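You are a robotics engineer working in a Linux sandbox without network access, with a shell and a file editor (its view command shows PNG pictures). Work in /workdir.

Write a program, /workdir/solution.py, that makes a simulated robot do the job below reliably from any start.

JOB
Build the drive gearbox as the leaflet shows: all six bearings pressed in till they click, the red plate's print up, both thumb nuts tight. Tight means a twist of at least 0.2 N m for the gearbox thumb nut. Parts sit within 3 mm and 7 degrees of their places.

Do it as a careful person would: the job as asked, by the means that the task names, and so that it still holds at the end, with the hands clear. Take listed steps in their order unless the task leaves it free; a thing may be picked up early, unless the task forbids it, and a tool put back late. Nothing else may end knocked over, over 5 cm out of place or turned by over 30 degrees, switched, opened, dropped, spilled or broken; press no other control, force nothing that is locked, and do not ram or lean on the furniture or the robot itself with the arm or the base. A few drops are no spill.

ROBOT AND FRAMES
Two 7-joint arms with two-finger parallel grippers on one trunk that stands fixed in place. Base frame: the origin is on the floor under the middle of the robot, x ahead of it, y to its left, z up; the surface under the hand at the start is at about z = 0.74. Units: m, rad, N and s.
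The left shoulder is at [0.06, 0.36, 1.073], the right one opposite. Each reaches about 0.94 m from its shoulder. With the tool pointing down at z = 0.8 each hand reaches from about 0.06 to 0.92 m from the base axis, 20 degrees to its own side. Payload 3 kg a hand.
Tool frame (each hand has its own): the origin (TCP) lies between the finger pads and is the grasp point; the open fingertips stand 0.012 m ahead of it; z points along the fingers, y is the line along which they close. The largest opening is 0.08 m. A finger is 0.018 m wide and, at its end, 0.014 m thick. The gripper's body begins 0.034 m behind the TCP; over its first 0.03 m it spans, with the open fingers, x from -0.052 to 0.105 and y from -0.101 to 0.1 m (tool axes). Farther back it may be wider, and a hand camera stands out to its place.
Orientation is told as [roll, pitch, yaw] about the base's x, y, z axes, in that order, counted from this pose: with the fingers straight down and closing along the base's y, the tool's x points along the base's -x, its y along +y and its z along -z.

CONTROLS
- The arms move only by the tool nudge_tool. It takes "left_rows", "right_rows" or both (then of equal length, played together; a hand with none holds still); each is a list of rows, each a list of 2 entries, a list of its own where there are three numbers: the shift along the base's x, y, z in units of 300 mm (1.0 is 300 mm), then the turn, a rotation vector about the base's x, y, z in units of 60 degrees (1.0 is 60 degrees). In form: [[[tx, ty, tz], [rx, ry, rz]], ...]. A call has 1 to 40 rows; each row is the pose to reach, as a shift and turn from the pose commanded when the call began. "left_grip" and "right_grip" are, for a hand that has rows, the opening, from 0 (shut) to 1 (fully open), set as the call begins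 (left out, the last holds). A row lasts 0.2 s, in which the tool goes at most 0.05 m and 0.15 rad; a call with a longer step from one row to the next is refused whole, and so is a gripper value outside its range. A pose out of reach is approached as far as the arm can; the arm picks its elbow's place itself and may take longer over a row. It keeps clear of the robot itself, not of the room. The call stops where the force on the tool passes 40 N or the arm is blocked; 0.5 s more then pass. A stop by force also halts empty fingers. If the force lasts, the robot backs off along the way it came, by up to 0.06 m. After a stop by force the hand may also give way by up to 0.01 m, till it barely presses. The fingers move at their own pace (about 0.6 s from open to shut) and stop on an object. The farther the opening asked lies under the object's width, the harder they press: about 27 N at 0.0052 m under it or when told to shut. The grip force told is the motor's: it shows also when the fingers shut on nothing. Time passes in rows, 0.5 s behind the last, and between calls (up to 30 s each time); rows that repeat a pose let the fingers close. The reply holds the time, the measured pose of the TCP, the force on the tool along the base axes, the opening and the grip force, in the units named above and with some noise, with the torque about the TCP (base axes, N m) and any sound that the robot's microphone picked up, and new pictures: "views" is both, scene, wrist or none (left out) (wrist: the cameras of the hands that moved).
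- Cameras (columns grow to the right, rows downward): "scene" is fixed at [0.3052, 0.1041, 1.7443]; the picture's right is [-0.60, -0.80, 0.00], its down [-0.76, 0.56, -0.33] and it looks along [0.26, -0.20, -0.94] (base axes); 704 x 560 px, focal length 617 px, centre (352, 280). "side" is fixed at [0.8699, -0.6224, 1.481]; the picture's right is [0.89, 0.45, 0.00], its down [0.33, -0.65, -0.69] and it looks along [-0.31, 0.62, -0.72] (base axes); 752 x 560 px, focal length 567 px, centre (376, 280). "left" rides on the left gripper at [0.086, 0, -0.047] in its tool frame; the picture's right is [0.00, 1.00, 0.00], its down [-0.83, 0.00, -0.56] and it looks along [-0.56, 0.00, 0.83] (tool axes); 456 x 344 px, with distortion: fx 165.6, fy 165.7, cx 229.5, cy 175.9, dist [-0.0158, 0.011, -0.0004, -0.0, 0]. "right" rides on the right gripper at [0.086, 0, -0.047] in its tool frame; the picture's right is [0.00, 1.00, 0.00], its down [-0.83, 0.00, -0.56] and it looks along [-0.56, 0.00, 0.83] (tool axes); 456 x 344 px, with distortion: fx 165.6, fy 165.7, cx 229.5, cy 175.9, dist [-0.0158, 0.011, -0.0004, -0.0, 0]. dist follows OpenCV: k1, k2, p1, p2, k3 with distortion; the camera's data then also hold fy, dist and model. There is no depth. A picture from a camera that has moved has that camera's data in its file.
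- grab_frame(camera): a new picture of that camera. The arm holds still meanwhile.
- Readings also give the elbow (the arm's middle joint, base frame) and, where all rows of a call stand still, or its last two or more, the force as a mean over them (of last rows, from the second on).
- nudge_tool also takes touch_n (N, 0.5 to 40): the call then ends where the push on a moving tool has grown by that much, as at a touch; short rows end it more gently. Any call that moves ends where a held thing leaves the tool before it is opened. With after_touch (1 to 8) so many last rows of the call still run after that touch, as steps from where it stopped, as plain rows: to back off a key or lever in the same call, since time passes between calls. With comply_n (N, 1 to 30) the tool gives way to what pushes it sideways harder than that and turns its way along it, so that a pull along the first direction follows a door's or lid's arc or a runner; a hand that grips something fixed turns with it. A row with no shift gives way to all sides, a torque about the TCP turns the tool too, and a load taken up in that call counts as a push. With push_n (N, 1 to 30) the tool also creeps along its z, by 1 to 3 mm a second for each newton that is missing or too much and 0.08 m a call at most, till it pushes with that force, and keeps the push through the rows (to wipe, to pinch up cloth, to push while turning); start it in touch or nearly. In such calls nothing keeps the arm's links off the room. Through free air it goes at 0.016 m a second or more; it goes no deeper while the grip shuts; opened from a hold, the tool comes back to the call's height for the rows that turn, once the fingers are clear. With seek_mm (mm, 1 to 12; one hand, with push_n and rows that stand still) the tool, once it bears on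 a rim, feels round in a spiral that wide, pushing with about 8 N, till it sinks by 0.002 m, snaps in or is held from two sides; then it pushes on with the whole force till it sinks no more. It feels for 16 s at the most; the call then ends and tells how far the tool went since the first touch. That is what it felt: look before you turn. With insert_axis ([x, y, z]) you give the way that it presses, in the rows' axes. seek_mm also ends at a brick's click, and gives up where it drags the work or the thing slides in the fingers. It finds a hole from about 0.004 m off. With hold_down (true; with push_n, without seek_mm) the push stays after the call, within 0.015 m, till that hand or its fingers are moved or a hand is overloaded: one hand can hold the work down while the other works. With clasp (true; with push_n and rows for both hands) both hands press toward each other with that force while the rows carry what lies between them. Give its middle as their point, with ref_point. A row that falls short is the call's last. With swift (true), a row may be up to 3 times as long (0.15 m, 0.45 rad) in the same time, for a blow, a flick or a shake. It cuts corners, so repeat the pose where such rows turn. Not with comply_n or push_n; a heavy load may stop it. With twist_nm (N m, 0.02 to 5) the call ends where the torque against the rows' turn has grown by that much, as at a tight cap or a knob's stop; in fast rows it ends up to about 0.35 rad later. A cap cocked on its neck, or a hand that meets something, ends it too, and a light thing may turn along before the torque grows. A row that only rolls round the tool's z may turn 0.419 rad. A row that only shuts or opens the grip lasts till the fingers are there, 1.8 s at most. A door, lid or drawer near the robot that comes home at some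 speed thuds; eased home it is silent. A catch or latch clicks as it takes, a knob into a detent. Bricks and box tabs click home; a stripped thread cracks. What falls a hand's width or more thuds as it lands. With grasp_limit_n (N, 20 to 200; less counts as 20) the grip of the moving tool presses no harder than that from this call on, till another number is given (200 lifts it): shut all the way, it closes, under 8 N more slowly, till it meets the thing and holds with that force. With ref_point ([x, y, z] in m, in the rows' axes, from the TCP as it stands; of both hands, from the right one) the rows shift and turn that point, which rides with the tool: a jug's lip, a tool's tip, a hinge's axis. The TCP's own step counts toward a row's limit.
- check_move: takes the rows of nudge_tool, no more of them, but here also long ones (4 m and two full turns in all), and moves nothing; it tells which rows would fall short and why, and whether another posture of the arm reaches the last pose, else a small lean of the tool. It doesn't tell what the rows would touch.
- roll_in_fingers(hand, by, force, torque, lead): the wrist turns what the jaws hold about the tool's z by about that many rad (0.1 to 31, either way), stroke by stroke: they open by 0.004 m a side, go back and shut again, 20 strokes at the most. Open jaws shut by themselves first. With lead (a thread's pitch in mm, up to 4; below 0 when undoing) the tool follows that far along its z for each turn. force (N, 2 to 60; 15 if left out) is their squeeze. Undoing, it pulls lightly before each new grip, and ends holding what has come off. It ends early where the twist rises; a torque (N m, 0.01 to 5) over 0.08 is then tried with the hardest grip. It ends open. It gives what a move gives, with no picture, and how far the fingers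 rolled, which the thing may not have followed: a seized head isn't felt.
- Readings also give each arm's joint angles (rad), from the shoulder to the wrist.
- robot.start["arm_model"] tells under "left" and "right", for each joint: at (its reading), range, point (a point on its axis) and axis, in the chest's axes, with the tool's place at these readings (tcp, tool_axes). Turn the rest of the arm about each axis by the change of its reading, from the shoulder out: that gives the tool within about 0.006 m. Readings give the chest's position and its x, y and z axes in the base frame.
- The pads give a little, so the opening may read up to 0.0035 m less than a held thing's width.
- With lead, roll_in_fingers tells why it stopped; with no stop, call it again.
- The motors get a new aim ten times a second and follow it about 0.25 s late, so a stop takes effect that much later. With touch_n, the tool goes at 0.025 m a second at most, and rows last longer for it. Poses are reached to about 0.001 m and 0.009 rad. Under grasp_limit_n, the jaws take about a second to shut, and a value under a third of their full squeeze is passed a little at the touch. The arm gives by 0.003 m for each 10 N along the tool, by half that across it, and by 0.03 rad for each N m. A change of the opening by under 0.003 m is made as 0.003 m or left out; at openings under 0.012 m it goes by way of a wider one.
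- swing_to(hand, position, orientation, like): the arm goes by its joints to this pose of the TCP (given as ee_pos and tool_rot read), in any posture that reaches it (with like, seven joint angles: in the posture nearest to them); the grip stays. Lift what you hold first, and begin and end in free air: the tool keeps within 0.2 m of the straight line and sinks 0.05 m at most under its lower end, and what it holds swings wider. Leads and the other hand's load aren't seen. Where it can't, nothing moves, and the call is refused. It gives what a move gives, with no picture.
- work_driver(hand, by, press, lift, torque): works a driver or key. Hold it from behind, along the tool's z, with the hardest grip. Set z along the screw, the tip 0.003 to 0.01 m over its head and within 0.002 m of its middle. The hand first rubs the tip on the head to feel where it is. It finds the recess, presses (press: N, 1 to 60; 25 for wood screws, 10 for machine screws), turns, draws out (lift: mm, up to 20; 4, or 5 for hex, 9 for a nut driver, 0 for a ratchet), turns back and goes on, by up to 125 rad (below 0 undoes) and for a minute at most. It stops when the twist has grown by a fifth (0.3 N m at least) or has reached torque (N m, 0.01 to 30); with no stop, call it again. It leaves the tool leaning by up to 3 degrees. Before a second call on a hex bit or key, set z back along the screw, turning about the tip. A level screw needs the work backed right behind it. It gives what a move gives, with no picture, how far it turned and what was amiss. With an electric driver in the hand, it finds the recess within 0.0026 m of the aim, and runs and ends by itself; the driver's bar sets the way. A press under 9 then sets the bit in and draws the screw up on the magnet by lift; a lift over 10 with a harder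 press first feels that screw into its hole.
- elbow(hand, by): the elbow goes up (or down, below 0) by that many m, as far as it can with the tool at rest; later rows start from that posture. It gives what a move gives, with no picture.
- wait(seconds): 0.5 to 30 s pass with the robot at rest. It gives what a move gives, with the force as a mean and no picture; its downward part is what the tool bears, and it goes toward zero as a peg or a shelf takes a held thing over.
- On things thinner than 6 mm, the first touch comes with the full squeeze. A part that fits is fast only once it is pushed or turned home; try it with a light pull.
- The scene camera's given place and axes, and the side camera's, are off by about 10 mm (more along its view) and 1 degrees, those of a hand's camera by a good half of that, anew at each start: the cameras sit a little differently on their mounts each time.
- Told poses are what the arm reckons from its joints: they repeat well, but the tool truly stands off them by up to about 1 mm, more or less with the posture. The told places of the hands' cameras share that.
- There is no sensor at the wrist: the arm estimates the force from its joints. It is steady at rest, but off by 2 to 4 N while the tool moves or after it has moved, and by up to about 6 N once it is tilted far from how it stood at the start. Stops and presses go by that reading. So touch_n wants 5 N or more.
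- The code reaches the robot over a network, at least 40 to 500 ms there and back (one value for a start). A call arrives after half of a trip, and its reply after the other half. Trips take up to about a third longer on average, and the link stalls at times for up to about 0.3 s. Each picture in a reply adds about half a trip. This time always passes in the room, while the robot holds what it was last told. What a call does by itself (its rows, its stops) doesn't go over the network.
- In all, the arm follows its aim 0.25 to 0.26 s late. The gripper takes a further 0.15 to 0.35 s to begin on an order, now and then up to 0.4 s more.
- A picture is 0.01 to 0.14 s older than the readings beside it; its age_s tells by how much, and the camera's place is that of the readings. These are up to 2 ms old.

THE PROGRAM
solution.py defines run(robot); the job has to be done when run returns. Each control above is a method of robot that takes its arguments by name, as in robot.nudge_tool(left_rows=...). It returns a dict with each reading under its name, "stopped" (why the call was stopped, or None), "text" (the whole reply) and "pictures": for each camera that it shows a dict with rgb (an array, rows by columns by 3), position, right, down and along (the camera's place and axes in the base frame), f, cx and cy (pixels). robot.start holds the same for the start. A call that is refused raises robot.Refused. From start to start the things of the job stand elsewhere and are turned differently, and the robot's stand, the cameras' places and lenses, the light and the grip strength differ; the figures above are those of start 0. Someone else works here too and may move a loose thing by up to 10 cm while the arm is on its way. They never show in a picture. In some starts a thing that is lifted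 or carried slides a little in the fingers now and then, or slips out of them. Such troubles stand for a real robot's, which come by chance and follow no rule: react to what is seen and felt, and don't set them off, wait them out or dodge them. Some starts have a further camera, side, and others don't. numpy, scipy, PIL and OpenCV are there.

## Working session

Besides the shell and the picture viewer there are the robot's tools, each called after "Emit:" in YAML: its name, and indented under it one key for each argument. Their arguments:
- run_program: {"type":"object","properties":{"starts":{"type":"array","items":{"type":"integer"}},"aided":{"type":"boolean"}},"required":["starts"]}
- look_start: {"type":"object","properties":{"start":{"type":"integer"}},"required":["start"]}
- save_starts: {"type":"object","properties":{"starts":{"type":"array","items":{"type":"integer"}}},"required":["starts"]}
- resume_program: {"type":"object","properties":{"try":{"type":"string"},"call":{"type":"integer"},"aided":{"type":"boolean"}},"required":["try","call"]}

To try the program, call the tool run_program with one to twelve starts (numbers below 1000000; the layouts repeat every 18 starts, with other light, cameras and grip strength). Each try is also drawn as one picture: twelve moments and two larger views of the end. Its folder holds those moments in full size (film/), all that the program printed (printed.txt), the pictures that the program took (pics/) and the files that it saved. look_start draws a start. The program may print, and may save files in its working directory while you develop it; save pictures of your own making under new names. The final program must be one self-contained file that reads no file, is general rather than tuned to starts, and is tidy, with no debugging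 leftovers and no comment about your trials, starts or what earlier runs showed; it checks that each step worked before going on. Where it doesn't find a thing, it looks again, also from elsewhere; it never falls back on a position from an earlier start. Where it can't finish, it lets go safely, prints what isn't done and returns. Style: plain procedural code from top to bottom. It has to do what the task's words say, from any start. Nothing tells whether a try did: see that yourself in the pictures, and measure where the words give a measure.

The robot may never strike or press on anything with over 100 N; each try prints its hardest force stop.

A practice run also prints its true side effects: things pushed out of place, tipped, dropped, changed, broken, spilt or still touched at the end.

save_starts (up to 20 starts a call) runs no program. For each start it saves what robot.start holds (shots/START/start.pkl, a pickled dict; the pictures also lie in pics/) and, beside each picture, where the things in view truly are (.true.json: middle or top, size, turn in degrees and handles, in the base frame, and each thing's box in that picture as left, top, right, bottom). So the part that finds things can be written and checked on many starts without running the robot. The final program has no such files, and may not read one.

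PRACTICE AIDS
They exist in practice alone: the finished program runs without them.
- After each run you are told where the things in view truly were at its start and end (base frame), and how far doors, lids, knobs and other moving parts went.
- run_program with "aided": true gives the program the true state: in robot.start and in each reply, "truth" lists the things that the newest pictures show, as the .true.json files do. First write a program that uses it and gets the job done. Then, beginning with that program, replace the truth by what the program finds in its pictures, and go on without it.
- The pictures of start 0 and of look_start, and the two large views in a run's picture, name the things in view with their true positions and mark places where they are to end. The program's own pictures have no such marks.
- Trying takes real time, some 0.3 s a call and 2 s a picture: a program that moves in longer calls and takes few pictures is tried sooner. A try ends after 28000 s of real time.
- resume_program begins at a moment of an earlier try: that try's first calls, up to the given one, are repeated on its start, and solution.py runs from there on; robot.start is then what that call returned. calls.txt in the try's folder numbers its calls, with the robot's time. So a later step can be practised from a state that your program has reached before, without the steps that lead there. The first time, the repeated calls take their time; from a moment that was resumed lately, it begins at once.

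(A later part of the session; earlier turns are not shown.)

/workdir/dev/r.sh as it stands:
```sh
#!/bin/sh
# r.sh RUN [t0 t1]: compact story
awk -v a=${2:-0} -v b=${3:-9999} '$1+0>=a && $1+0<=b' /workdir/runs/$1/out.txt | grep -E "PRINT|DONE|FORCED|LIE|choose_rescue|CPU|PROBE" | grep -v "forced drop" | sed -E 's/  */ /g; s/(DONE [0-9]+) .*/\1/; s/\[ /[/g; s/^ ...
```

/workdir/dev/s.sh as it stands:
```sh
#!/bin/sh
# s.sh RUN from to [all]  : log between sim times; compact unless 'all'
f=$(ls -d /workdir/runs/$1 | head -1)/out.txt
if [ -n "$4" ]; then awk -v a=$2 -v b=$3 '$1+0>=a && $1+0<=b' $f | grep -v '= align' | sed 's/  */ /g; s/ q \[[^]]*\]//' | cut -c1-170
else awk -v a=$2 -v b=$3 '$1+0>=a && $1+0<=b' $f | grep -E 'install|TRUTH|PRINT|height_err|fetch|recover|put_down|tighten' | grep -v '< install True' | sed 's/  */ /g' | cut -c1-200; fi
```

Emit:
run_program:
  starts: [229,289,238,239,240,241,242,243,244,245,246,247]

```text
start 229: the program ran to its end; ended at 826 s after 441 calls; force stops 0; side effects: none; picture: runs/032_start229/film.png
truly, at the start (base frame, m): gearbox base middle [0.503, 0.042, 0.771], turned 37.0 degrees; front plate middle [0.776, 0.073, 0.757], turned -83.0 degrees; short gear shaft middle [0.697, 0.261, 0.764], turned 76.0 degrees; short gear shaft middle [0.642, 0.355, 0.764], turned 110.0 degrees; long gear shaft middle [0.665, 0.197, 0.78], turned -83.0 degrees; small black gear middle [0.701, -0.269, 0.746], turned -179.0 degrees; large black gear middle [0.526, -0.189, 0.746], turned -62.0 degrees; small bronze gear middle [0.736, -0.223, 0.746], turned -2.0 degrees; large bronze gear middle [0.653, -0.205, 0.746], turned 177.0 degrees; white spacer middle [0.524, -0.266, 0.747], turned -19.0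 degrees; white spacer middle [0.636, -0.05, 0.747], turned 177.0 degrees; blue standoff middle [0.456, 0.24, 0.755], turned 33.0 degrees; blue standoff middle [0.599, -0.105, 0.755], turned 155.0 degrees; gearbox bearing middle [0.554, 0.352, 0.745], turned -59.0 degrees; gearbox bearing middle [0.686, 0.006, 0.745], turned -25.0 degrees; gearbox bearing middle [0.8, 0.312, 0.745], turned -5.0 degrees
truly, at the end (base frame, m): gearbox base middle [0.503, 0.043, 0.771], turned 38.0 degrees; front plate middle [0.776, 0.073, 0.757], turned -83.0 degrees; short gear shaft middle [0.501, 0.042, 0.77], turned 90.0 degrees; short gear shaft middle [0.469, 0.017, 0.77], turned -41.0 degrees; long gear shaft middle [0.533, 0.067, 0.779], turned 110.0 degrees; small black gear middle [0.469, 0.017, 0.763], turned -161.0 degrees; large black gear middle [0.501, 0.042, 0.763], turned -90.0 degrees; small bronze gear middle [0.736, -0.223, 0.746], turned -2.0 degrees; large bronze gear middle [0.653, -0.205, 0.746], turned 177.0 degrees; white spacer middle [0.469, 0.017, 0.776], turned 139.0 degrees; white spacer middle [0.533, 0.066, 0.763], turned 171.0 degrees; blue standoff middle [0.456, 0.24, 0.755], turned 33.0 degrees; blue standoff middle [0.599, -0.105, 0.755], turned 155.0 degrees; gearbox bearing middle [0.469, 0.017, 0.752], turned 175.0 degrees; gearbox bearing middle [0.533, 0.066, 0.752], turned 151.0 degrees; gearbox bearing middle [0.8, 0.312, 0.745], turned -5.0 degrees

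start 289: the program ran to its end; ended at 1478 s after 888 calls; force stops 1, the hardest at 40 N; side effects: none; picture: runs/032_start289/film.png
truly, at the start (base frame, m): gearbox base middle [0.69, 0.115, 0.771], turned -90.0 degrees; front plate middle [0.862, 0.115, 0.757], turned -92.0 degrees; short gear shaft middle [0.779, 0.282, 0.764], turned -165.0 degrees; short gear shaft middle [0.766, 0.11, 0.764], turned -155.0 degrees; long gear shaft middle [0.779, 0.346, 0.78], turned -92.0 degrees; small black gear middle [0.534, 0.107, 0.746], turned 75.0 degrees; large black gear middle [0.537, -0.142, 0.746], turned -151.0 degrees; small bronze gear middle [0.6, 0.087, 0.746], turned 24.0 degrees; large bronze gear middle [0.785, -0.155, 0.746], turned 83.0 degrees; white spacer middle [0.903, -0.136, 0.747], turned -130.0 degrees; white spacer middle [0.879, -0.071, 0.747], turned -50.0 degrees; blue standoff middle [0.846, 0.254, 0.755], turned 103.0 degrees; blue standoff middle [0.782, 0.41, 0.755], turned -152.0 degrees; gearbox bearing middle [0.512, 0.252, 0.745], turned 22.0 degrees; gearbox bearing middle [0.847, 0.383, 0.745], turned -69.0 degrees; gearbox bearing middle [0.671, 0.275, 0.745], turned -14.0 degrees
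truly, at the end (base frame, m): gearbox base middle [0.691, 0.116, 0.771], turned -90.0 degrees; front plate middle [0.691, 0.115, 0.786], turned -90.0 degrees; short gear shaft middle [0.691, 0.118, 0.77], turned 151.0 degrees; short gear shaft middle [0.691, 0.159, 0.77], turned -131.0 degrees; long gear shaft middle [0.691, 0.078, 0.779], turned -40.0 degrees; small black gear middle [0.691, 0.159, 0.763], turned 107.0 degrees; large black gear middle [0.691, 0.119, 0.763], turned 151.0 degrees; small bronze gear middle [0.691, 0.118, 0.775], turned -28.0 degrees; large bronze gear middle [0.691, 0.078, 0.776], turned -100.0 degrees; white spacer middle [0.691, 0.159, 0.776], turned 108.0 degrees; white spacer middle [0.691, 0.078, 0.763], turned -39.0 degrees; blue standoff middle [0.704, 0.036, 0.769], turned -26.0 degrees; blue standoff middle [0.677, 0.194, 0.769], turned 11.0 degrees; gearbox bearing middle [0.69, 0.078, 0.752], turned 36.0 degrees; gearbox bearing middle [0.691, 0.118, 0.788], turned 152.0 degrees; gearbox bearing middle [0.691, 0.159, 0.788], turned 100.0 degrees

start 238: the program ran to its end; ended at 1483 s after 735 calls; force stops 0; side effects: none; picture: runs/032_start238/film.png
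truly, at the start (base frame, m): gearbox base middle [0.45, 0.088, 0.771], turned -9.0 degrees; front plate middle [0.751, 0.09, 0.757], turned -99.0 degrees; short gear shaft middle [0.585, 0.112, 0.764], turned -115.0 degrees; short gear shaft middle [0.63, 0.191, 0.764], turned -133.0 degrees; long gear shaft middle [0.65, 0.246, 0.78], turned -92.0 degrees; small black gear middle [0.462, 0.207, 0.746], turned -173.0 degrees; large black gear middle [0.575, -0.137, 0.746], turned 6.0 degrees; small bronze gear middle [0.587, -0.223, 0.746], turned -160.0 degrees; large bronze gear middle [0.701, -0.163, 0.746], turned 96.0 degrees; white spacer middle [0.727, -0.097, 0.747], turned -130.0 degrees; white spacer middle [0.672, -0.078, 0.747], turned 109.0 degrees; blue standoff middle [0.547, 0.345, 0.755], turned -118.0 degrees; blue standoff middle [0.667, 0.309, 0.755], turned 169.0 degrees; gearbox bearing middle [0.384, 0.246, 0.745], turned 179.0 degrees; gearbox bearing middle [0.62, -0.054, 0.745], turned 96.0 degrees; gearbox bearing middle [0.521, -0.044, 0.745], turned -60.0 degrees
truly, at the end (base frame, m): gearbox base middle [0.452, 0.087, 0.771], turned -8.0 degrees; front plate middle [0.453, 0.087, 0.786], turned -9.0 degrees; short gear shaft middle [0.41, 0.094, 0.77], turned 78.0 degrees; short gear shaft middle [0.45, 0.088, 0.77], turned -160.0 degrees; long gear shaft middle [0.49, 0.082, 0.779], turned -127.0 degrees; small black gear middle [0.41, 0.094, 0.763], turned 79.0 degrees; large black gear middle [0.45, 0.088, 0.763], turned -42.0 degrees; small bronze gear middle [0.45, 0.088, 0.775], turned -159.0 degrees; large bronze gear middle [0.49, 0.082, 0.776], turned -67.0 degrees; white spacer middle [0.41, 0.094, 0.776], turned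 19.0 degrees; white spacer middle [0.49, 0.082, 0.763], turned -127.0 degrees; blue standoff middle [0.373, 0.085, 0.769], turned 71.0 degrees; blue standoff middle [0.534, 0.089, 0.769], turned -12.0 degrees; gearbox bearing middle [0.49, 0.082, 0.752], turned -1.0 degrees; gearbox bearing middle [0.45, 0.088, 0.752], turned 66.0 degrees; gearbox bearing middle [0.41, 0.094, 0.752], turned 122.0 degrees

start 239: the program ran to its end; ended at 1104 s after 679 calls; force stops 0; side effects: none; picture: runs/032_start239/film.png
truly, at the start (base frame, m): gearbox base middle [0.59, 0.065, 0.771], turned -90.0 degrees; front plate middle [0.747, 0.046, 0.757], turned -102.0 degrees; short gear shaft middle [0.635, 0.352, 0.764], turned -127.0 degrees; short gear shaft middle [0.434, 0.277, 0.764], turned -112.0 degrees; long gear shaft middle [0.744, 0.304, 0.78], turned -86.0 degrees; small black gear middle [0.796, -0.134, 0.746], turned 1.0 degrees; large black gear middle [0.382, -0.098, 0.746], turned -75.0 degrees; small bronze gear middle [0.762, -0.2, 0.746], turned 82.0 degrees; large bronze gear middle [0.635, -0.111, 0.746], turned 114.0 degrees; white spacer middle [0.525, -0.045, 0.747], turned 81.0 degrees; white spacer middle [0.49, -0.235, 0.747], turned -82.0 degrees; blue standoff middle [0.53, 0.121, 0.755], turned -131.0 degrees; blue standoff middle [0.526, 0.196, 0.755], turned -129.0 degrees; gearbox bearing middle [0.85, 0.346, 0.745], turned 6.0 degrees; gearbox bearing middle [0.468, -0.108, 0.745], turned -22.0 degrees; gearbox bearing middle [0.599, 0.238, 0.745], turned 32.0 degrees
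truly, at the end (base frame, m): gearbox base middle [0.59, 0.067, 0.771], turned -90.0 degrees; front plate middle [0.59, 0.066, 0.786], turned -90.0 degrees; short gear shaft middle [0.59, 0.069, 0.77], turned -128.0 degrees; short gear shaft middle [0.59, 0.11, 0.77], turned -28.0 degrees; long gear shaft middle [0.59, 0.029, 0.779], turned -120.0 degrees; small black gear middle [0.59, 0.11, 0.763], turned 92.0 degrees; large black gear middle [0.59, 0.069, 0.763], turned -68.0 degrees; small bronze gear middle [0.59, 0.069, 0.775], turned -128.0 degrees; large bronze gear middle [0.59, 0.029, 0.776], turned 120.0 degrees; white spacer middle [0.59, 0.11, 0.776], turned 152.0 degrees; white spacer middle [0.59, 0.029, 0.763], turned -180.0 degrees; blue standoff middle [0.604, -0.013, 0.769], turned 150.0 degrees; blue standoff middle [0.577, 0.145, 0.769], turned -120.0 degrees; gearbox bearing middle [0.59, 0.029, 0.788], turned -39.0 degrees; gearbox bearing middle [0.59, 0.069, 0.752], turned -78.0 degrees; gearbox bearing middle [0.59, 0.028, 0.752], turned 32.0 degrees

start 240: the program ran to its end; ended at 1443 s after 829 calls; force stops 0; side effects: none; picture: runs/032_start240/film.png
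truly, at the start (base frame, m): gearbox base middle [0.499, -0.078, 0.771], turned 178.0 degrees; front plate middle [0.779, -0.105, 0.757], turned -89.0 degrees; short gear shaft middle [0.751, 0.066, 0.764], turned 160.0 degrees; short gear shaft middle [0.636, 0.241, 0.764], turned 63.0 degrees; long gear shaft middle [0.618, 0.123, 0.78], turned -102.0 degrees; small black gear middle [0.573, 0.059, 0.746], turned -42.0 degrees; large black gear middle [0.559, -0.347, 0.746], turned -26.0 degrees; small bronze gear middle [0.579, -0.178, 0.746], turned -52.0 degrees; large bronze gear middle [0.767, -0.343, 0.746], turned -4.0 degrees; white spacer middle [0.712, -0.178, 0.747], turned -82.0 degrees; white spacer middle [0.68, -0.095, 0.747], turned 112.0 degrees; blue standoff middle [0.796, 0.101, 0.755], turned -76.0 degrees; blue standoff middle [0.666, 0.044, 0.755], turned -89.0 degrees; gearbox bearing middle [0.644, -0.175, 0.745], turned -167.0 degrees; gearbox bearing middle [0.666, -0.007, 0.745], turned 78.0 degrees; gearbox bearing middle [0.386, -0.256, 0.745], turned 9.0 degrees
truly, at the end (base frame, m): gearbox base middle [0.499, -0.077, 0.771], turned 177.0 degrees; front plate middle [0.498, -0.077, 0.786], turned 177.0 degrees; short gear shaft middle [0.542, -0.079, 0.77], turned 138.0 degrees; short gear shaft middle [0.501, -0.077, 0.77], turned 71.0 degrees; long gear shaft middle [0.461, -0.075, 0.779], turned 65.0 degrees; small black gear middle [0.542, -0.079, 0.763], turned 77.0 degrees; large black gear middle [0.501, -0.077, 0.763], turned -50.0 degrees; small bronze gear middle [0.501, -0.077, 0.775], turned -48.0 degrees; large bronze gear middle [0.461, -0.075, 0.776], turned 125.0 degrees; white spacer middle [0.461, -0.075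, 0.763], turned 65.0 degrees; white spacer middle [0.542, -0.079, 0.776], turned -39.0 degrees; blue standoff middle [0.419, -0.087, 0.769], turned 121.0 degrees; gearbox bearing middle [0.461, -0.075, 0.752], turned 11.0 degrees; gearbox bearing middle [0.542, -0.079, 0.788], turned 13.0 degrees; gearbox bearing middle [0.542, -0.079, 0.752], turned -73.0 degrees; gearbox bearing middle [0.501, -0.077, 0.788], turned -1.0 degrees

start 241: the program ran to its end; ended at 1186 s after 701 calls; force stops 0; side effects: none; picture: runs/032_start241/film.png
truly, at the start (base frame, m): gearbox base middle [0.546, 0.052, 0.771], turned -11.0 degrees; front plate middle [0.776, 0.005, 0.757], turned -84.0 degrees; short gear shaft middle [0.778, 0.149, 0.764], turned 37.0 degrees; short gear shaft middle [0.682, 0.156, 0.764], turned -159.0 degrees; long gear shaft middle [0.665, 0.237, 0.78], turned -92.0 degrees; small black gear middle [0.674, -0.249, 0.746], turned 102.0 degrees; large black gear middle [0.603, -0.13, 0.746], turned -143.0 degrees; small bronze gear middle [0.529, 0.181, 0.746], turned -2.0 degrees; large bronze gear middle [0.566, -0.241, 0.746], turned -151.0 degrees; white spacer middle [0.804, -0.192, 0.747], turned -83.0 degrees; white spacer middle [0.503, -0.068, 0.747], turned 152.0 degrees; blue standoff middle [0.407, 0.132, 0.755], turned 8.0 degrees; blue standoff middle [0.821, 0.313, 0.755], turned -101.0 degrees; gearbox bearing middle [0.671, 0.35, 0.745], turned -94.0 degrees; gearbox bearing middle [0.67, -0.041, 0.745], turned -89.0 degrees; gearbox bearing middle [0.711, 0.296, 0.745], turned 80.0 degrees
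truly, at the end (base frame, m): gearbox base middle [0.543, 0.052, 0.771], turned -12.0 degrees; front plate middle [0.544, 0.051, 0.786], turned -12.0 degrees; short gear shaft middle [0.501, 0.061, 0.77], turned -107.0 degrees; short gear shaft middle [0.541, 0.052, 0.77], turned 172.0 degrees; long gear shaft middle [0.581, 0.044, 0.779], turned 75.0 degrees; small black gear middle [0.501, 0.061, 0.763], turned -107.0 degrees; large black gear middle [0.541, 0.052, 0.763], turned -128.0 degrees; small bronze gear middle [0.541, 0.052, 0.775], turned -8.0 degrees; large bronze gear middle [0.581, 0.044, 0.776], turned 15.0 degrees; white spacer middle [0.501, 0.061, 0.776], turned 73.0 degrees; white spacer middle [0.581, 0.044, 0.763], turned 15.0 degrees; blue standoff middle [0.464, 0.054, 0.769], turned -162.0 degrees; blue standoff middle [0.624, 0.048, 0.769], turned -95.0 degrees; gearbox bearing middle [0.501, 0.061, 0.788], turned -164.0 degrees; gearbox bearing middle [0.541, 0.052, 0.752], turned -110.0 degrees; gearbox bearing middle [0.581, 0.044, 0.752], turned -146.0 degrees

start 242: the program ran to its end; ended at 1473 s after 801 calls; force stops 0; side effects: none; picture: runs/032_start242/film.png
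truly, at the start (base frame, m): gearbox base middle [0.522, 0.066, 0.771], turned -66.0 degrees; front plate middle [0.82, 0.057, 0.757], turned -88.0 degrees; short gear shaft middle [0.618, 0.386, 0.764], turned 61.0 degrees; short gear shaft middle [0.738, 0.125, 0.764], turned -23.0 degrees; long gear shaft middle [0.727, 0.25, 0.78], turned -98.0 degrees; small black gear middle [0.735, -0.129, 0.746], turned 151.0 degrees; large black gear middle [0.62, -0.207, 0.746], turned 79.0 degrees; small bronze gear middle [0.615, -0.106, 0.746], turned 79.0 degrees; large bronze gear middle [0.508, -0.119, 0.746], turned -8.0 degrees; white spacer middle [0.818, -0.147, 0.747], turned 47.0 degrees; white spacer middle [0.747, -0.079, 0.747], turned 40.0 degrees; blue standoff middle [0.645, 0.001, 0.755], turned -150.0 degrees; blue standoff middle [0.637, 0.128, 0.755], turned -31.0 degrees; gearbox bearing middle [0.651, 0.173, 0.745], turned -11.0 degrees; gearbox bearing middle [0.715, 0.384, 0.745], turned -30.0 degrees; gearbox bearing middle [0.676, 0.078, 0.745], turned 118.0 degrees
truly, at the end (base frame, m): gearbox base middle [0.52, 0.065, 0.771], turned -67.0 degrees; front plate middle [0.52, 0.064, 0.786], turned -67.0 degrees; short gear shaft middle [0.519, 0.067, 0.77], turned 11.0 degrees; short gear shaft middle [0.503, 0.104, 0.77], turned 142.0 degrees; long gear shaft middle [0.535, 0.029, 0.779], turned 1.0 degrees; large black gear middle [0.519, 0.067, 0.763], turned 69.0 degrees; small bronze gear middle [0.519, 0.067, 0.775], turned 72.0 degrees; large bronze gear middle [0.535, 0.029, 0.776], turned 1.0 degrees; white spacer middle [0.503, 0.104, 0.776], turned 83.0 degrees; white spacer middle [0.535, 0.03, 0.763], turned -119.0 degrees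; blue standoff middle [0.564, -0.004, 0.769], turned 20.0 degrees; blue standoff middle [0.476, 0.131, 0.769], turned -20.0 degrees; gearbox bearing middle [0.519, 0.067, 0.788], turned 107.0 degrees; gearbox bearing middle [0.503, 0.104, 0.788], turned 111.0 degrees; gearbox bearing middle [0.535, 0.03, 0.752], turned -14.0 degrees; gearbox bearing middle [0.503, 0.104, 0.752], turned -50.0 degrees

start 243: the program ran to its end; ended at 1160 s after 695 calls; force stops 0; side effects: none; picture: runs/032_start243/film.png
truly, at the start (base frame, m): gearbox base middle [0.483, -0.242, 0.771], turned -3.0 degrees; front plate middle [0.764, -0.013, 0.757], turned -81.0 degrees; short gear shaft middle [0.57, 0.059, 0.764], turned -121.0 degrees; short gear shaft middle [0.628, 0.092, 0.764], turned -13.0 degrees; long gear shaft middle [0.65, 0.232, 0.78], turned -86.0 degrees; small black gear middle [0.54, 0.015, 0.746], turned -3.0 degrees; large black gear middle [0.389, -0.092, 0.746], turned -85.0 degrees; small bronze gear middle [0.446, 0.065, 0.746], turned -143.0 degrees; large bronze gear middle [0.709, -0.237, 0.746], turned 168.0 degrees; white spacer middle [0.528, -0.07, 0.747], turned -42.0 degrees; white spacer middle [0.614, -0.249, 0.747], turned 8.0 degrees; blue standoff middle [0.745, 0.145, 0.755], turned -92.0 degrees; blue standoff middle [0.597, -0.176, 0.755], turned -98.0 degrees; gearbox bearing middle [0.561, 0.156, 0.745], turned -103.0 degrees; gearbox bearing middle [0.614, 0.011, 0.745], turned -82.0 degrees; gearbox bearing middle [0.593, -0.071, 0.745], turned -164.0 degrees
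truly, at the end (base frame, m): gearbox base middle [0.483, -0.242, 0.771], turned -3.0 degrees; front plate middle [0.485, -0.243, 0.786], turned -3.0 degrees; short gear shaft middle [0.481, -0.242, 0.77], turned -80.0 degrees; short gear shaft middle [0.441, -0.24, 0.77], turned 170.0 degrees; long gear shaft middle [0.522, -0.244, 0.779], turned 62.0 degrees; small black gear middle [0.441, -0.24, 0.763], turned -130.0 degrees; large black gear middle [0.481, -0.243, 0.763], turned -80.0 degrees; small bronze gear middle [0.481, -0.242, 0.775], turned -140.0 degrees; large bronze gear middle [0.522, -0.244, 0.776], turned 2.0 degrees; white spacer middle [0.522, -0.244, 0.763], turned 122.0 degrees; white spacer middle [0.441, -0.24, 0.776], turned -10.0 degrees; blue standoff middle [0.564, -0.232, 0.769], turned -78.0 degrees; blue standoff middle [0.405, -0.252, 0.769], turned -1.0 degrees; gearbox bearing middle [0.441, -0.24, 0.788], turned -33.0 degrees; gearbox bearing middle [0.481, -0.242, 0.788], turned -75.0 degrees; gearbox bearing middle [0.481, -0.242, 0.752], turned 174.0 degrees

start 244: the program ran to its end; ended at 1416 s after 722 calls; force stops 0; side effects: none; picture: runs/032_start244/film.png
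truly, at the start (base frame, m): gearbox base middle [0.59, 0.015, 0.771], turned -90.0 degrees; front plate middle [0.778, -0.001, 0.757], turned -93.0 degrees; short gear shaft middle [0.5, 0.22, 0.764], turned 43.0 degrees; short gear shaft middle [0.484, -0.016, 0.764], turned 44.0 degrees; long gear shaft middle [0.649, 0.223, 0.78], turned -97.0 degrees; small black gear middle [0.5, -0.181, 0.746], turned 144.0 degrees; large black gear middle [0.847, -0.257, 0.746], turned 142.0 degrees; small bronze gear middle [0.702, 0.056, 0.746], turned 174.0 degrees; large bronze gear middle [0.748, -0.183, 0.746], turned -109.0 degrees; white spacer middle [0.593, -0.222, 0.747], turned 171.0 degrees; white spacer middle [0.495, -0.245, 0.747], turned -122.0 degrees; blue standoff middle [0.647, 0.142, 0.755], turned 179.0 degrees; blue standoff middle [0.643, 0.355, 0.755], turned 113.0 degrees; gearbox bearing middle [0.824, 0.27, 0.745], turned -41.0 degrees; gearbox bearing middle [0.541, 0.162, 0.745], turned 82.0 degrees; gearbox bearing middle [0.446, 0.121, 0.745], turned -17.0 degrees
truly, at the end (base frame, m): gearbox base middle [0.59, 0.017, 0.771], turned -90.0 degrees; front plate middle [0.59, 0.016, 0.786], turned -91.0 degrees; short gear shaft middle [0.59, 0.019, 0.77], turned 105.0 degrees; short gear shaft middle [0.59, 0.06, 0.77], turned -17.0 degrees; long gear shaft middle [0.59, -0.021, 0.779], turned -35.0 degrees; small black gear middle [0.59, 0.06, 0.763], turned -137.0 degrees; large black gear middle [0.59, 0.019, 0.763], turned 162.0 degrees; small bronze gear middle [0.59, 0.019, 0.775], turned 107.0 degrees; large bronze gear middle [0.59, -0.021, 0.776], turned -156.0 degrees; white spacer middle [0.59, -0.021, 0.763], turned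 84.0 degrees; white spacer middle [0.59, 0.06, 0.776], turned -17.0 degrees; blue standoff middle [0.577, 0.095, 0.769], turned -163.0 degrees; blue standoff middle [0.603, -0.063, 0.769], turned 169.0 degrees; gearbox bearing middle [0.59, 0.06, 0.788], turned 25.0 degrees; gearbox bearing middle [0.59, -0.021, 0.752], turned 89.0 degrees; gearbox bearing middle [0.59, 0.06, 0.752], turned -59.0 degrees

start 245: the program ran to its end; ended at 1227 s after 744 calls; force stops 0; side effects: none; picture: runs/032_start245/film.png
truly, at the start (base frame, m): gearbox base middle [0.617, 0.001, 0.771], turned -92.0 degrees; front plate middle [0.772, 0.054, 0.757], turned -91.0 degrees; short gear shaft middle [0.577, 0.339, 0.764], turned -117.0 degrees; short gear shaft middle [0.564, 0.139, 0.764], turned -45.0 degrees; long gear shaft middle [0.663, 0.249, 0.78], turned -99.0 degrees; small black gear middle [0.698, -0.114, 0.746], turned 119.0 degrees; large black gear middle [0.541, -0.242, 0.746], turned 173.0 degrees; small bronze gear middle [0.416, -0.196, 0.746], turned -25.0 degrees; large bronze gear middle [0.652, -0.207, 0.746], turned -136.0 degrees; white spacer middle [0.626, -0.275, 0.747], turned -128.0 degrees; white spacer middle [0.777, -0.266, 0.747], turned -114.0 degrees; blue standoff middle [0.752, 0.205, 0.755], turned -98.0 degrees; blue standoff middle [0.804, 0.289, 0.755], turned 94.0 degrees; gearbox bearing middle [0.661, 0.384, 0.745], turned -77.0 degrees; gearbox bearing middle [0.497, 0.223, 0.745], turned 85.0 degrees; gearbox bearing middle [0.539, -0.092, 0.745], turned 37.0 degrees
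truly, at the end (base frame, m): gearbox base middle [0.618, 0.001, 0.771], turned -92.0 degrees; front plate middle [0.618, 0.0, 0.786], turned -92.0 degrees; short gear shaft middle [0.618, 0.004, 0.77], turned 154.0 degrees; short gear shaft middle [0.619, 0.044, 0.77], turned -12.0 degrees; long gear shaft middle [0.617, -0.037, 0.779], turned -92.0 degrees; small black gear middle [0.619, 0.044, 0.763], turned -132.0 degrees; large black gear middle [0.618, 0.004, 0.763], turned 154.0 degrees; small bronze gear middle [0.618, 0.004, 0.775], turned -26.0 degrees; large bronze gear middle [0.617, -0.037, 0.776], turned 148.0 degrees; blue standoff middle [0.63, -0.079, 0.769], turned -132.0 degrees; blue standoff middle [0.606, 0.079, 0.769], turned 68.0 degrees; gearbox bearing middle [0.619, 0.044, 0.788], turned -22.0 degrees; gearbox bearing middle [0.619, 0.044, 0.752], turned 166.0 degrees; gearbox bearing middle [0.617, -0.037, 0.752], turned 62.0 degrees; gearbox bearing middle [0.617, -0.037, 0.788], turned 20.0 degrees; gearbox bearing middle [0.618, 0.004, 0.788], turned -70.0 degrees

start 246: the program ran to its end; ended at 1286 s after 777 calls; force stops 1, the hardest at 40 N; side effects: none; picture: runs/032_start246/film.png
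truly, at the start (base frame, m): gearbox base middle [0.55, 0.052, 0.771], turned 88.0 degrees; front plate middle [0.816, -0.055, 0.757], turned -87.0 degrees; short gear shaft middle [0.758, 0.096, 0.764], turned 112.0 degrees; short gear shaft middle [0.517, 0.205, 0.764], turned 135.0 degrees; long gear shaft middle [0.753, 0.187, 0.78], turned -91.0 degrees; small black gear middle [0.722, -0.135, 0.746], turned -54.0 degrees; large black gear middle [0.875, -0.328, 0.746], turned -169.0 degrees; small bronze gear middle [0.667, -0.051, 0.746], turned -87.0 degrees; large bronze gear middle [0.655, -0.231, 0.746], turned 167.0 degrees; white spacer middle [0.416, -0.126, 0.747], turned 75.0 degrees; white spacer middle [0.741, -0.013, 0.747], turned 103.0 degrees; blue standoff middle [0.741, 0.05, 0.755], turned 63.0 degrees; blue standoff middle [0.718, -0.074, 0.755], turned -161.0 degrees; gearbox bearing middle [0.717, 0.26, 0.745], turned -115.0 degrees; gearbox bearing middle [0.594, 0.186, 0.745], turned -97.0 degrees; gearbox bearing middle [0.497, 0.276, 0.745], turned 149.0 degrees
truly, at the end (base frame, m): gearbox base middle [0.548, 0.053, 0.771], turned 89.0 degrees; front plate middle [0.549, 0.054, 0.786], turned 89.0 degrees; short gear shaft middle [0.549, 0.051, 0.77], turned 134.0 degrees; short gear shaft middle [0.548, 0.01, 0.77], turned -45.0 degrees; long gear shaft middle [0.549, 0.092, 0.779], turned -117.0 degrees; small black gear middle [0.548, 0.011, 0.763], turned 14.0 degrees; large black gear middle [0.549, 0.051, 0.763], turned 134.0 degrees; small bronze gear middle [0.549, 0.051, 0.775], turned 14.0 degrees; large bronze gear middle [0.55, 0.091, 0.776], turned -177.0 degrees; white spacer middle [0.55, 0.091, 0.763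], turned 63.0 degrees; white spacer middle [0.548, 0.011, 0.776], turned 74.0 degrees; blue standoff middle [0.536, 0.133, 0.769], turned 11.0 degrees; blue standoff middle [0.561, -0.025, 0.769], turned 68.0 degrees; gearbox bearing middle [0.549, 0.051, 0.788], turned -138.0 degrees; gearbox bearing middle [0.55, 0.092, 0.788], turned -62.0 degrees; gearbox bearing middle [0.548, 0.01, 0.788], turned -76.0 degrees

start 247: the program ran to its end; ended at 1312 s after 691 calls; force stops 0; side effects: none; picture: runs/032_start247/film.png
truly, at the start (base frame, m): gearbox base middle [0.503, 0.042, 0.771], turned 37.0 degrees; front plate middle [0.776, 0.073, 0.757], turned -83.0 degrees; short gear shaft middle [0.697, 0.261, 0.764], turned 76.0 degrees; short gear shaft middle [0.642, 0.355, 0.764], turned 110.0 degrees; long gear shaft middle [0.665, 0.197, 0.78], turned -83.0 degrees; small black gear middle [0.701, -0.269, 0.746], turned -179.0 degrees; large black gear middle [0.526, -0.189, 0.746], turned -62.0 degrees; small bronze gear middle [0.736, -0.223, 0.746], turned -2.0 degrees; large bronze gear middle [0.653, -0.205, 0.746], turned 177.0 degrees; white spacer middle [0.524, -0.266, 0.747], turned -19.0 degrees; white spacer middle [0.636, -0.05, 0.747], turned 177.0 degrees; blue standoff middle [0.456, 0.24, 0.755], turned 33.0 degrees; blue standoff middle [0.599, -0.105, 0.755], turned 155.0 degrees; gearbox bearing middle [0.554, 0.352, 0.745], turned -59.0 degrees; gearbox bearing middle [0.686, 0.006, 0.745], turned -25.0 degrees; gearbox bearing middle [0.8, 0.312, 0.745], turned -5.0 degrees
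truly, at the end (base frame, m): gearbox base middle [0.502, 0.041, 0.771], turned 37.0 degrees; front plate middle [0.503, 0.041, 0.786], turned 37.0 degrees; short gear shaft middle [0.501, 0.039, 0.77], turned 105.0 degrees; short gear shaft middle [0.468, 0.015, 0.77], turned 16.0 degrees; long gear shaft middle [0.533, 0.064, 0.779], turned 76.0 degrees; small black gear middle [0.468, 0.015, 0.763], turned -163.0 degrees; large black gear middle [0.501, 0.039, 0.763], turned -76.0 degrees; small bronze gear middle [0.501, 0.039, 0.775], turned 46.0 degrees; large bronze gear middle [0.533, 0.064, 0.776], turned 16.0 degrees; white spacer middle [0.468, 0.015, 0.776], turned 137.0 degrees; white spacer middle [0.533, 0.064, 0.763], turned -165.0 degrees; blue standoff middle [0.558, 0.1, 0.769], turned -123.0 degrees; blue standoff middle [0.449, -0.017, 0.769], turned -29.0 degrees; gearbox bearing middle [0.501, 0.039, 0.788], turned -65.0 degrees; gearbox bearing middle [0.468, 0.015, 0.752], turned -121.0 degrees; gearbox bearing middle [0.533, 0.064, 0.788], turned 128.0 degrees
```

```bash
cd /workdir; for d in runs/032_*; do echo "$(basename $d): done $(grep -c DONE $d/out.txt) snaps $(grep -c 'heard.*snap' $d/out.txt) $(grep CPU $d/out.txt) | $(grep -E 'PRINT|Trace' $d/out.txt | sed -E 's/  */ /g; s/PRINT Step //; s/\(the readings.*//; s/stopped in row [0-9]* //' | cut -c1-70 | head -8 | tr '\n' '|')"; done
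```

```text
032_start229: done 10 snaps 3  826.2  CPU 57 |  826.2 PRINT Not done: small bronze gear at MID.| 826.2 PRINT Not done: large bronze gear at OUT.| 826.2 PRINT Not done: standoff at IN stud.| 826.2 PRINT Not done: standoff at OUT stud.| 826.2 PRINT Not done: plate at MID.| 826.2 PRINT Not done: bearing at IN.| 826.2 PRINT Not done: bearing at MID.| 826.2 PRINT Not done: bearing at OUT.|
032_start238: done 20 snaps 6 1483.0  CPU 60 | 
032_start239: done 20 snaps 6 1103.8  CPU 56 | 
032_start240: done 20 snaps 6 1443.4  CPU 72 |  858.9 18: the bearing at OUT did not click.|
032_start241: done 20 snaps 6 1186.2  CPU 56 | 
032_start242: done 20 snaps 6 1472.5  CPU 72 |  887.5 18: the bearing at OUT did not click.|
032_start243: done 20 snaps 6 1160.0  CPU 54 | 
032_start244: done 20 snaps 6 1415.8  CPU 61 |  737.8 14: no standoff where it was seen.|
032_start245: done 20 snaps 7 1227.3  CPU 59 |  556.1 12: no large bronze gear where it was seen.|
032_start246: done 20 snaps 6 1286.0  CPU 60 | 
032_start247: done 20 snaps 6 1311.4  CPU 55 | 
032_start289: done 20 snaps 6 1477.9  CPU 83 |  679.5 12: the large bronze gear does not slide home at OUT.|1002.6 18: the bearing at OUT did not click.|
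```

```bash
cd /workdir; dev/r.sh 032_start229 | head -70
```

```text
197 DONE 1
244 DONE 2
293 DONE 3
332 DONE 4
368 DONE 5
419 DONE 6
481 DONE 7
534 DONE 8
583 DONE 9
633 DONE 10
826 PRINT Not done: small bronze gear at MID.
826 PRINT Not done: large bronze gear at OUT.
826 PRINT Not done: standoff at IN stud.
826 PRINT Not done: standoff at OUT stud.
826 PRINT Not done: plate at MID.
826 PRINT Not done: bearing at IN.
826 PRINT Not done: bearing at MID.
826 PRINT Not done: bearing at OUT.
826 PRINT Not done: nut at IN stud.
826 PRINT Not done: nut at OUT stud.
826 CPU 57
```

```bash
cd /workdir; dev/s.sh 032_start229 633 665 all | cut -c1-200; grep -E " base \[" runs/032_start229/out.txt | sed 's/  */ /g' | cut -c1-600
```

```text
 633.4 DONE 10 spacer@IN []
 633.4 > install small bronze gear@MID
 633.4 = choose small bronze gear@MID -> (small bronze gear/right[ 737.5 -222.3 754.7 2600.5 0. 0. ] c0.1 3.536)
 633.4 > look_at small bronze gear/right[ 737.5 -222.3 754.7 2600.5 0. 0. ] c0.1
 633.4 . r 9 [ 738.2 -222.8 829.3] [ 0. 4. 2597.] F [ 0.1 1.1 -0.7] T0.08 w38.8 g0 
 636.4 . r 1 [ 738.3 -222.3 829.7] [ 0. 5. 2599.] F [ 0.2 1.2 -0.8] T0.03 w38.8 g0 
 637.6 # picture 40 right call 291
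 637.6 = find_part small bronze gear [ 737.5 -222.3 740. 0. ] 0.012 -> ([ 744.6 -228.1 740. 0. ] 0.8744)
 637.6 < look_at False
 637.6 > install small bronze gear@MID
 637.6 = choose small bronze gear@MID -> (small bronze gear/right[ 744.6 -228.1 754.7 2590.3 0. 0. ] c0.0 3.536)
 637.6 > look_at small bronze gear/right[ 744.6 -228.1 754.7 2590.3 0. 0. ] c0.0
 637.6 . r 2 [ 744.7 -228.3 830.3] [ 0. 5. 2590.] F [-0.9 2.5 -0.1] T-0.08 w38.8 g0 
 639.9 . r 1 [ 744.7 -228.3 830.3] [ 0. 5. 2590.] F [-0.8 2.5 -0.1] T-0.08 w38.8 g0 
 641.2 # picture 41 right call 294
 641.2 = find_part small bronze gear [ 744.6 -228.1 740. 0. ] 0.012 -> ([ 736.4 -222. 740. 0. ] 2.617)
 641.2 < look_at False
 641.2 > install small bronze gear@MID
 641.2 = choose small bronze gear@MID -> (small bronze gear/right[ 736.4 -222. 754.7 2601.3 0. 0. ] c0.0 3.536)
 641.2 > look_at small bronze gear/right[ 736.4 -222. 754.7 2601.3 0. 0. ] c0.0
 641.2 . r 2 [ 736.5 -222. 829.7] [ 0. 5. 2599.] F [-0.2 1.1 -1.7] T0.07 w38.8 g0 
 643.7 . r 1 [ 736.5 -221.9 829.8] [ 0. 5. 2599.] F [-0.2 1.1 -1.6] T0.07 w38.8 g0 
 644.9 # picture 42 right call 297
 644.9 = find_part small bronze gear [ 736.4 -222. 740. 0. ] 0.012 -> ([ 744.9 -227.9 740. 0. ] 0.8857)
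 644.9 < look_at False
 644.9 > install small bronze gear@MID
 644.9 = choose small bronze gear@MID -> (small bronze gear/right[ 744.9 -227.9 754.7 2590.6 0. 0. ] c0.0 3.536)
 644.9 > look_at small bronze gear/right[ 744.9 -227.9 754.7 2590.6 0. 0. ] c0.0
 644.9 . r 2 [ 744.7 -227.6 830.3] [ 0. 5. 2590.] F [-0.8 1.8 -1.3] T0.05 w38.8 g0 
 647.3 . r 1 [ 744.8 -227.6 830.4] [ 0. 5. 2590.] F [-0.7 1.9 -1.3] T0.04 w38.8 g0 
 648.5 # picture 43 right call 300
 648.5 = find_part small bronze gear [ 744.9 -227.9 740. 0. ] 0.012 -> ([ 736.4 -221.7 740. 0. ] 2.56)
 648.5 < look_at False
 648.5 > install small bronze gear@MID
 648.5 = choose small bronze gear@MID -> (small bronze gear/right[ 736.4 -221.7 754.7 2601.7 0. 0. ] c0.0 3.536)
 648.5 > look_at small bronze gear/right[ 736.4 -221.7 754.7 2601.7 0. 0. ] c0.0
 648.5 . r 2 [ 736.8 -221.7 830. ] [ 0. 5. 2599.] F [-0.4 -0.5 -1.5] T0.16 w38.8 g0 
 651.0 . r 1 [ 736.8 -221.7 830. ] [ 0. 5. 2599.] F [-0.5 -0.5 -1.4] T0.16 w38.8 g0 
 652.3 # picture 44 right call 303
 652.3 = find_part small bronze gear [ 736.4 -221.7 740. 0. ] 0.012 -> ([ 745. -228. 740. 0.] 0.8467)
 652.3 < look_at False
 652.3 > install small bronze gear@MID
 652.3 = choose small bronze gear@MID -> (small bronze gear/right[ 745. -228. 754.7 2590.4 0. 0. ] c0.0 3.536)
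 652.3 > look_at small bronze gear/right[ 745. -228. 754.7 2590.4 0. 0. ] c0.0
 652.3 . r 2 [ 744.9 -227.7 830. ] [ 5. -2. 2592.] F [-1.5 0.6 -0.7] T-0.02 w38.8 g0 
 654.7 . r 1 [ 744.9 -227.8 830.2] [ 5. -2. 2590.] F [-1.4 0.6 -0.7] T-0.02 w38.8 g0 
 656.0 # picture 45 right call 306
 656.0 = find_part small bronze gear [ 745. -228. 740. 0.] 0.012 -> ([ 736.5 -222.2 740. 0. ] 2.593)
 656.0 < look_at False
 656.0 > install small bronze gear@MID
 656.0 = choose small bronze gear@MID -> (small bronze gear/right[ 736.5 -222.2 754.7 2600.9 0. 0. ] c0.0 3.536)
 656.0 > look_at small bronze gear/right[ 736.5 -222.2 754.7 2600.9 0. 0. ] c0.0
 656.0 . r 2 [ 737.1 -222.7 829.8] [ 5. 0. 2599.] F [0.6 0.3 0.7] T0.00 w38.8 g0 
 658.5 . r 1 [ 737.1 -222.6 829.7] [ 5. -2. 2599.] F [0.6 0.3 0.7] T0.00 w38.8 g0 
 659.7 # picture 46 right call 309
 659.7 = find_part small bronze gear [ 736.5 -222.2 740. 0. ] 0.012 -> ([ 744.9 -227.8 740. 0. ] 0.8517)
 659.7 < look_at False
 659.7 > install small bronze gear@MID
 659.7 = choose small bronze gear@MID -> (small bronze gear/right[ 744.9 -227.8 754.7 2590.6 0. 0. ] c0.0 3.536)
 659.7 > look_at small bronze gear/right[ 744.9 -227.8 754.7 2590.6 0. 0. ] c0.0
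 659.7 . r 2 [ 744.7 -227.9 829.8] [ 5. -2. 2590.] F [-0.3 1.1 -0.4] T0.00 w38.8 g0 
 662.1 . r 1 [ 744.8 -227.9 829.9] [ 5. -2. 2590.] F [-0.3 1.1 -0.4] T-0.01 w38.8 g0 
 663.3 # picture 47 right call 312
 663.3 = find_part small bronze gear [ 744.9 -227.8 740. 0. ] 0.012 -> ([ 736.4 -221.9 740. 0. ] 2.514)
 663.3 < look_at False
 663.3 > install small bronze gear@MID
 663.3 = choose small bronze gear@MID -> (small bronze gear/right[ 736.4 -221.9 754.7 2601.4 0. 0. ] c0.0 3.536)
 663.3 > look_at small bronze gear/right[ 736.4 -221.9 754.7 2601.4 0. 0. ] c0.0
 663.3 . r 2 [ 736.7 -222. 829.7] [ 0. 5. 2599.] F [ 1.6 0.3 -1.5] T0.04 w38.8 g0 
 5.9 base [529. 47.8 740. 643.6] | plate 806 81 0.95; bearing 586 361 1.00; spacer 548 -260 1.00; bearing 834 320 1.00; spacer 663 -47 0.99; bearing 715 11 0.99; large bronze gear 680 -202 0.98; nut 796 240 0.98; bearing 505 325 0.97; nut 702 107 0.97; bearing 811 -138 0.96; bearing 701 -104 0.94; small bronze gear 762 -222 0.92; large black gear 553 -184 0.92; small black gear 728 -265 0.91; standoff 626 -100 0.83; standoff 486 250 0.81; short shaft 727 269 0.80; long shaft 695 205 0.74; short shaft 673 365 0.70
 24.6 base [501.3 37.8 740. 649.6] | plate 779 73 0.94; bearing 557 352 1.00; bearing 804 312 1.00; spacer 523 -272 1.00; spacer 637 -56 0.99; nut 767 232 0.98; bearing 688 3 0.98; nut 675 98 0.98; large bronze gear 654 -212 0.97; bearing 784 -146 0.97; bearing 476 315 0.96; bearing 675 -113 0.95; small bronze gear 737 -231 0.92; small black gear 703 -274 0.91; large black gear 527 -194 0.91; standoff 599 -110 0.81; short shaft 899 -213 0.81; standoff 457 240 0.80; short shaft 699 260 0.80; long shaft 667 197 0.70
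 120.5 base [502.4 40.5 738.5 647.5] | plate 776 77 0.93; spacer 525 -265 1.00; bearing 800 312 1.00; bearing 555 351 1.00; spacer 637 -51 0.99; bearing 687 6 0.99; nut 764 234 0.99; nut 673 101 0.98; large bronze gear 654 -205 0.98; bearing 783 -139 0.97; bearing 474 315 0.97; bearing 674 -108 0.97; large black gear 529 -189 0.93; small black gear 703 -267 0.93; small bronze gear 738 -222 0.89; standoff 456 241 0.82; standoff 599 -104 0.81; short shaft 697 261 0.77; short shaft 641 355 0.70; long shaft 666 198 0.70
```

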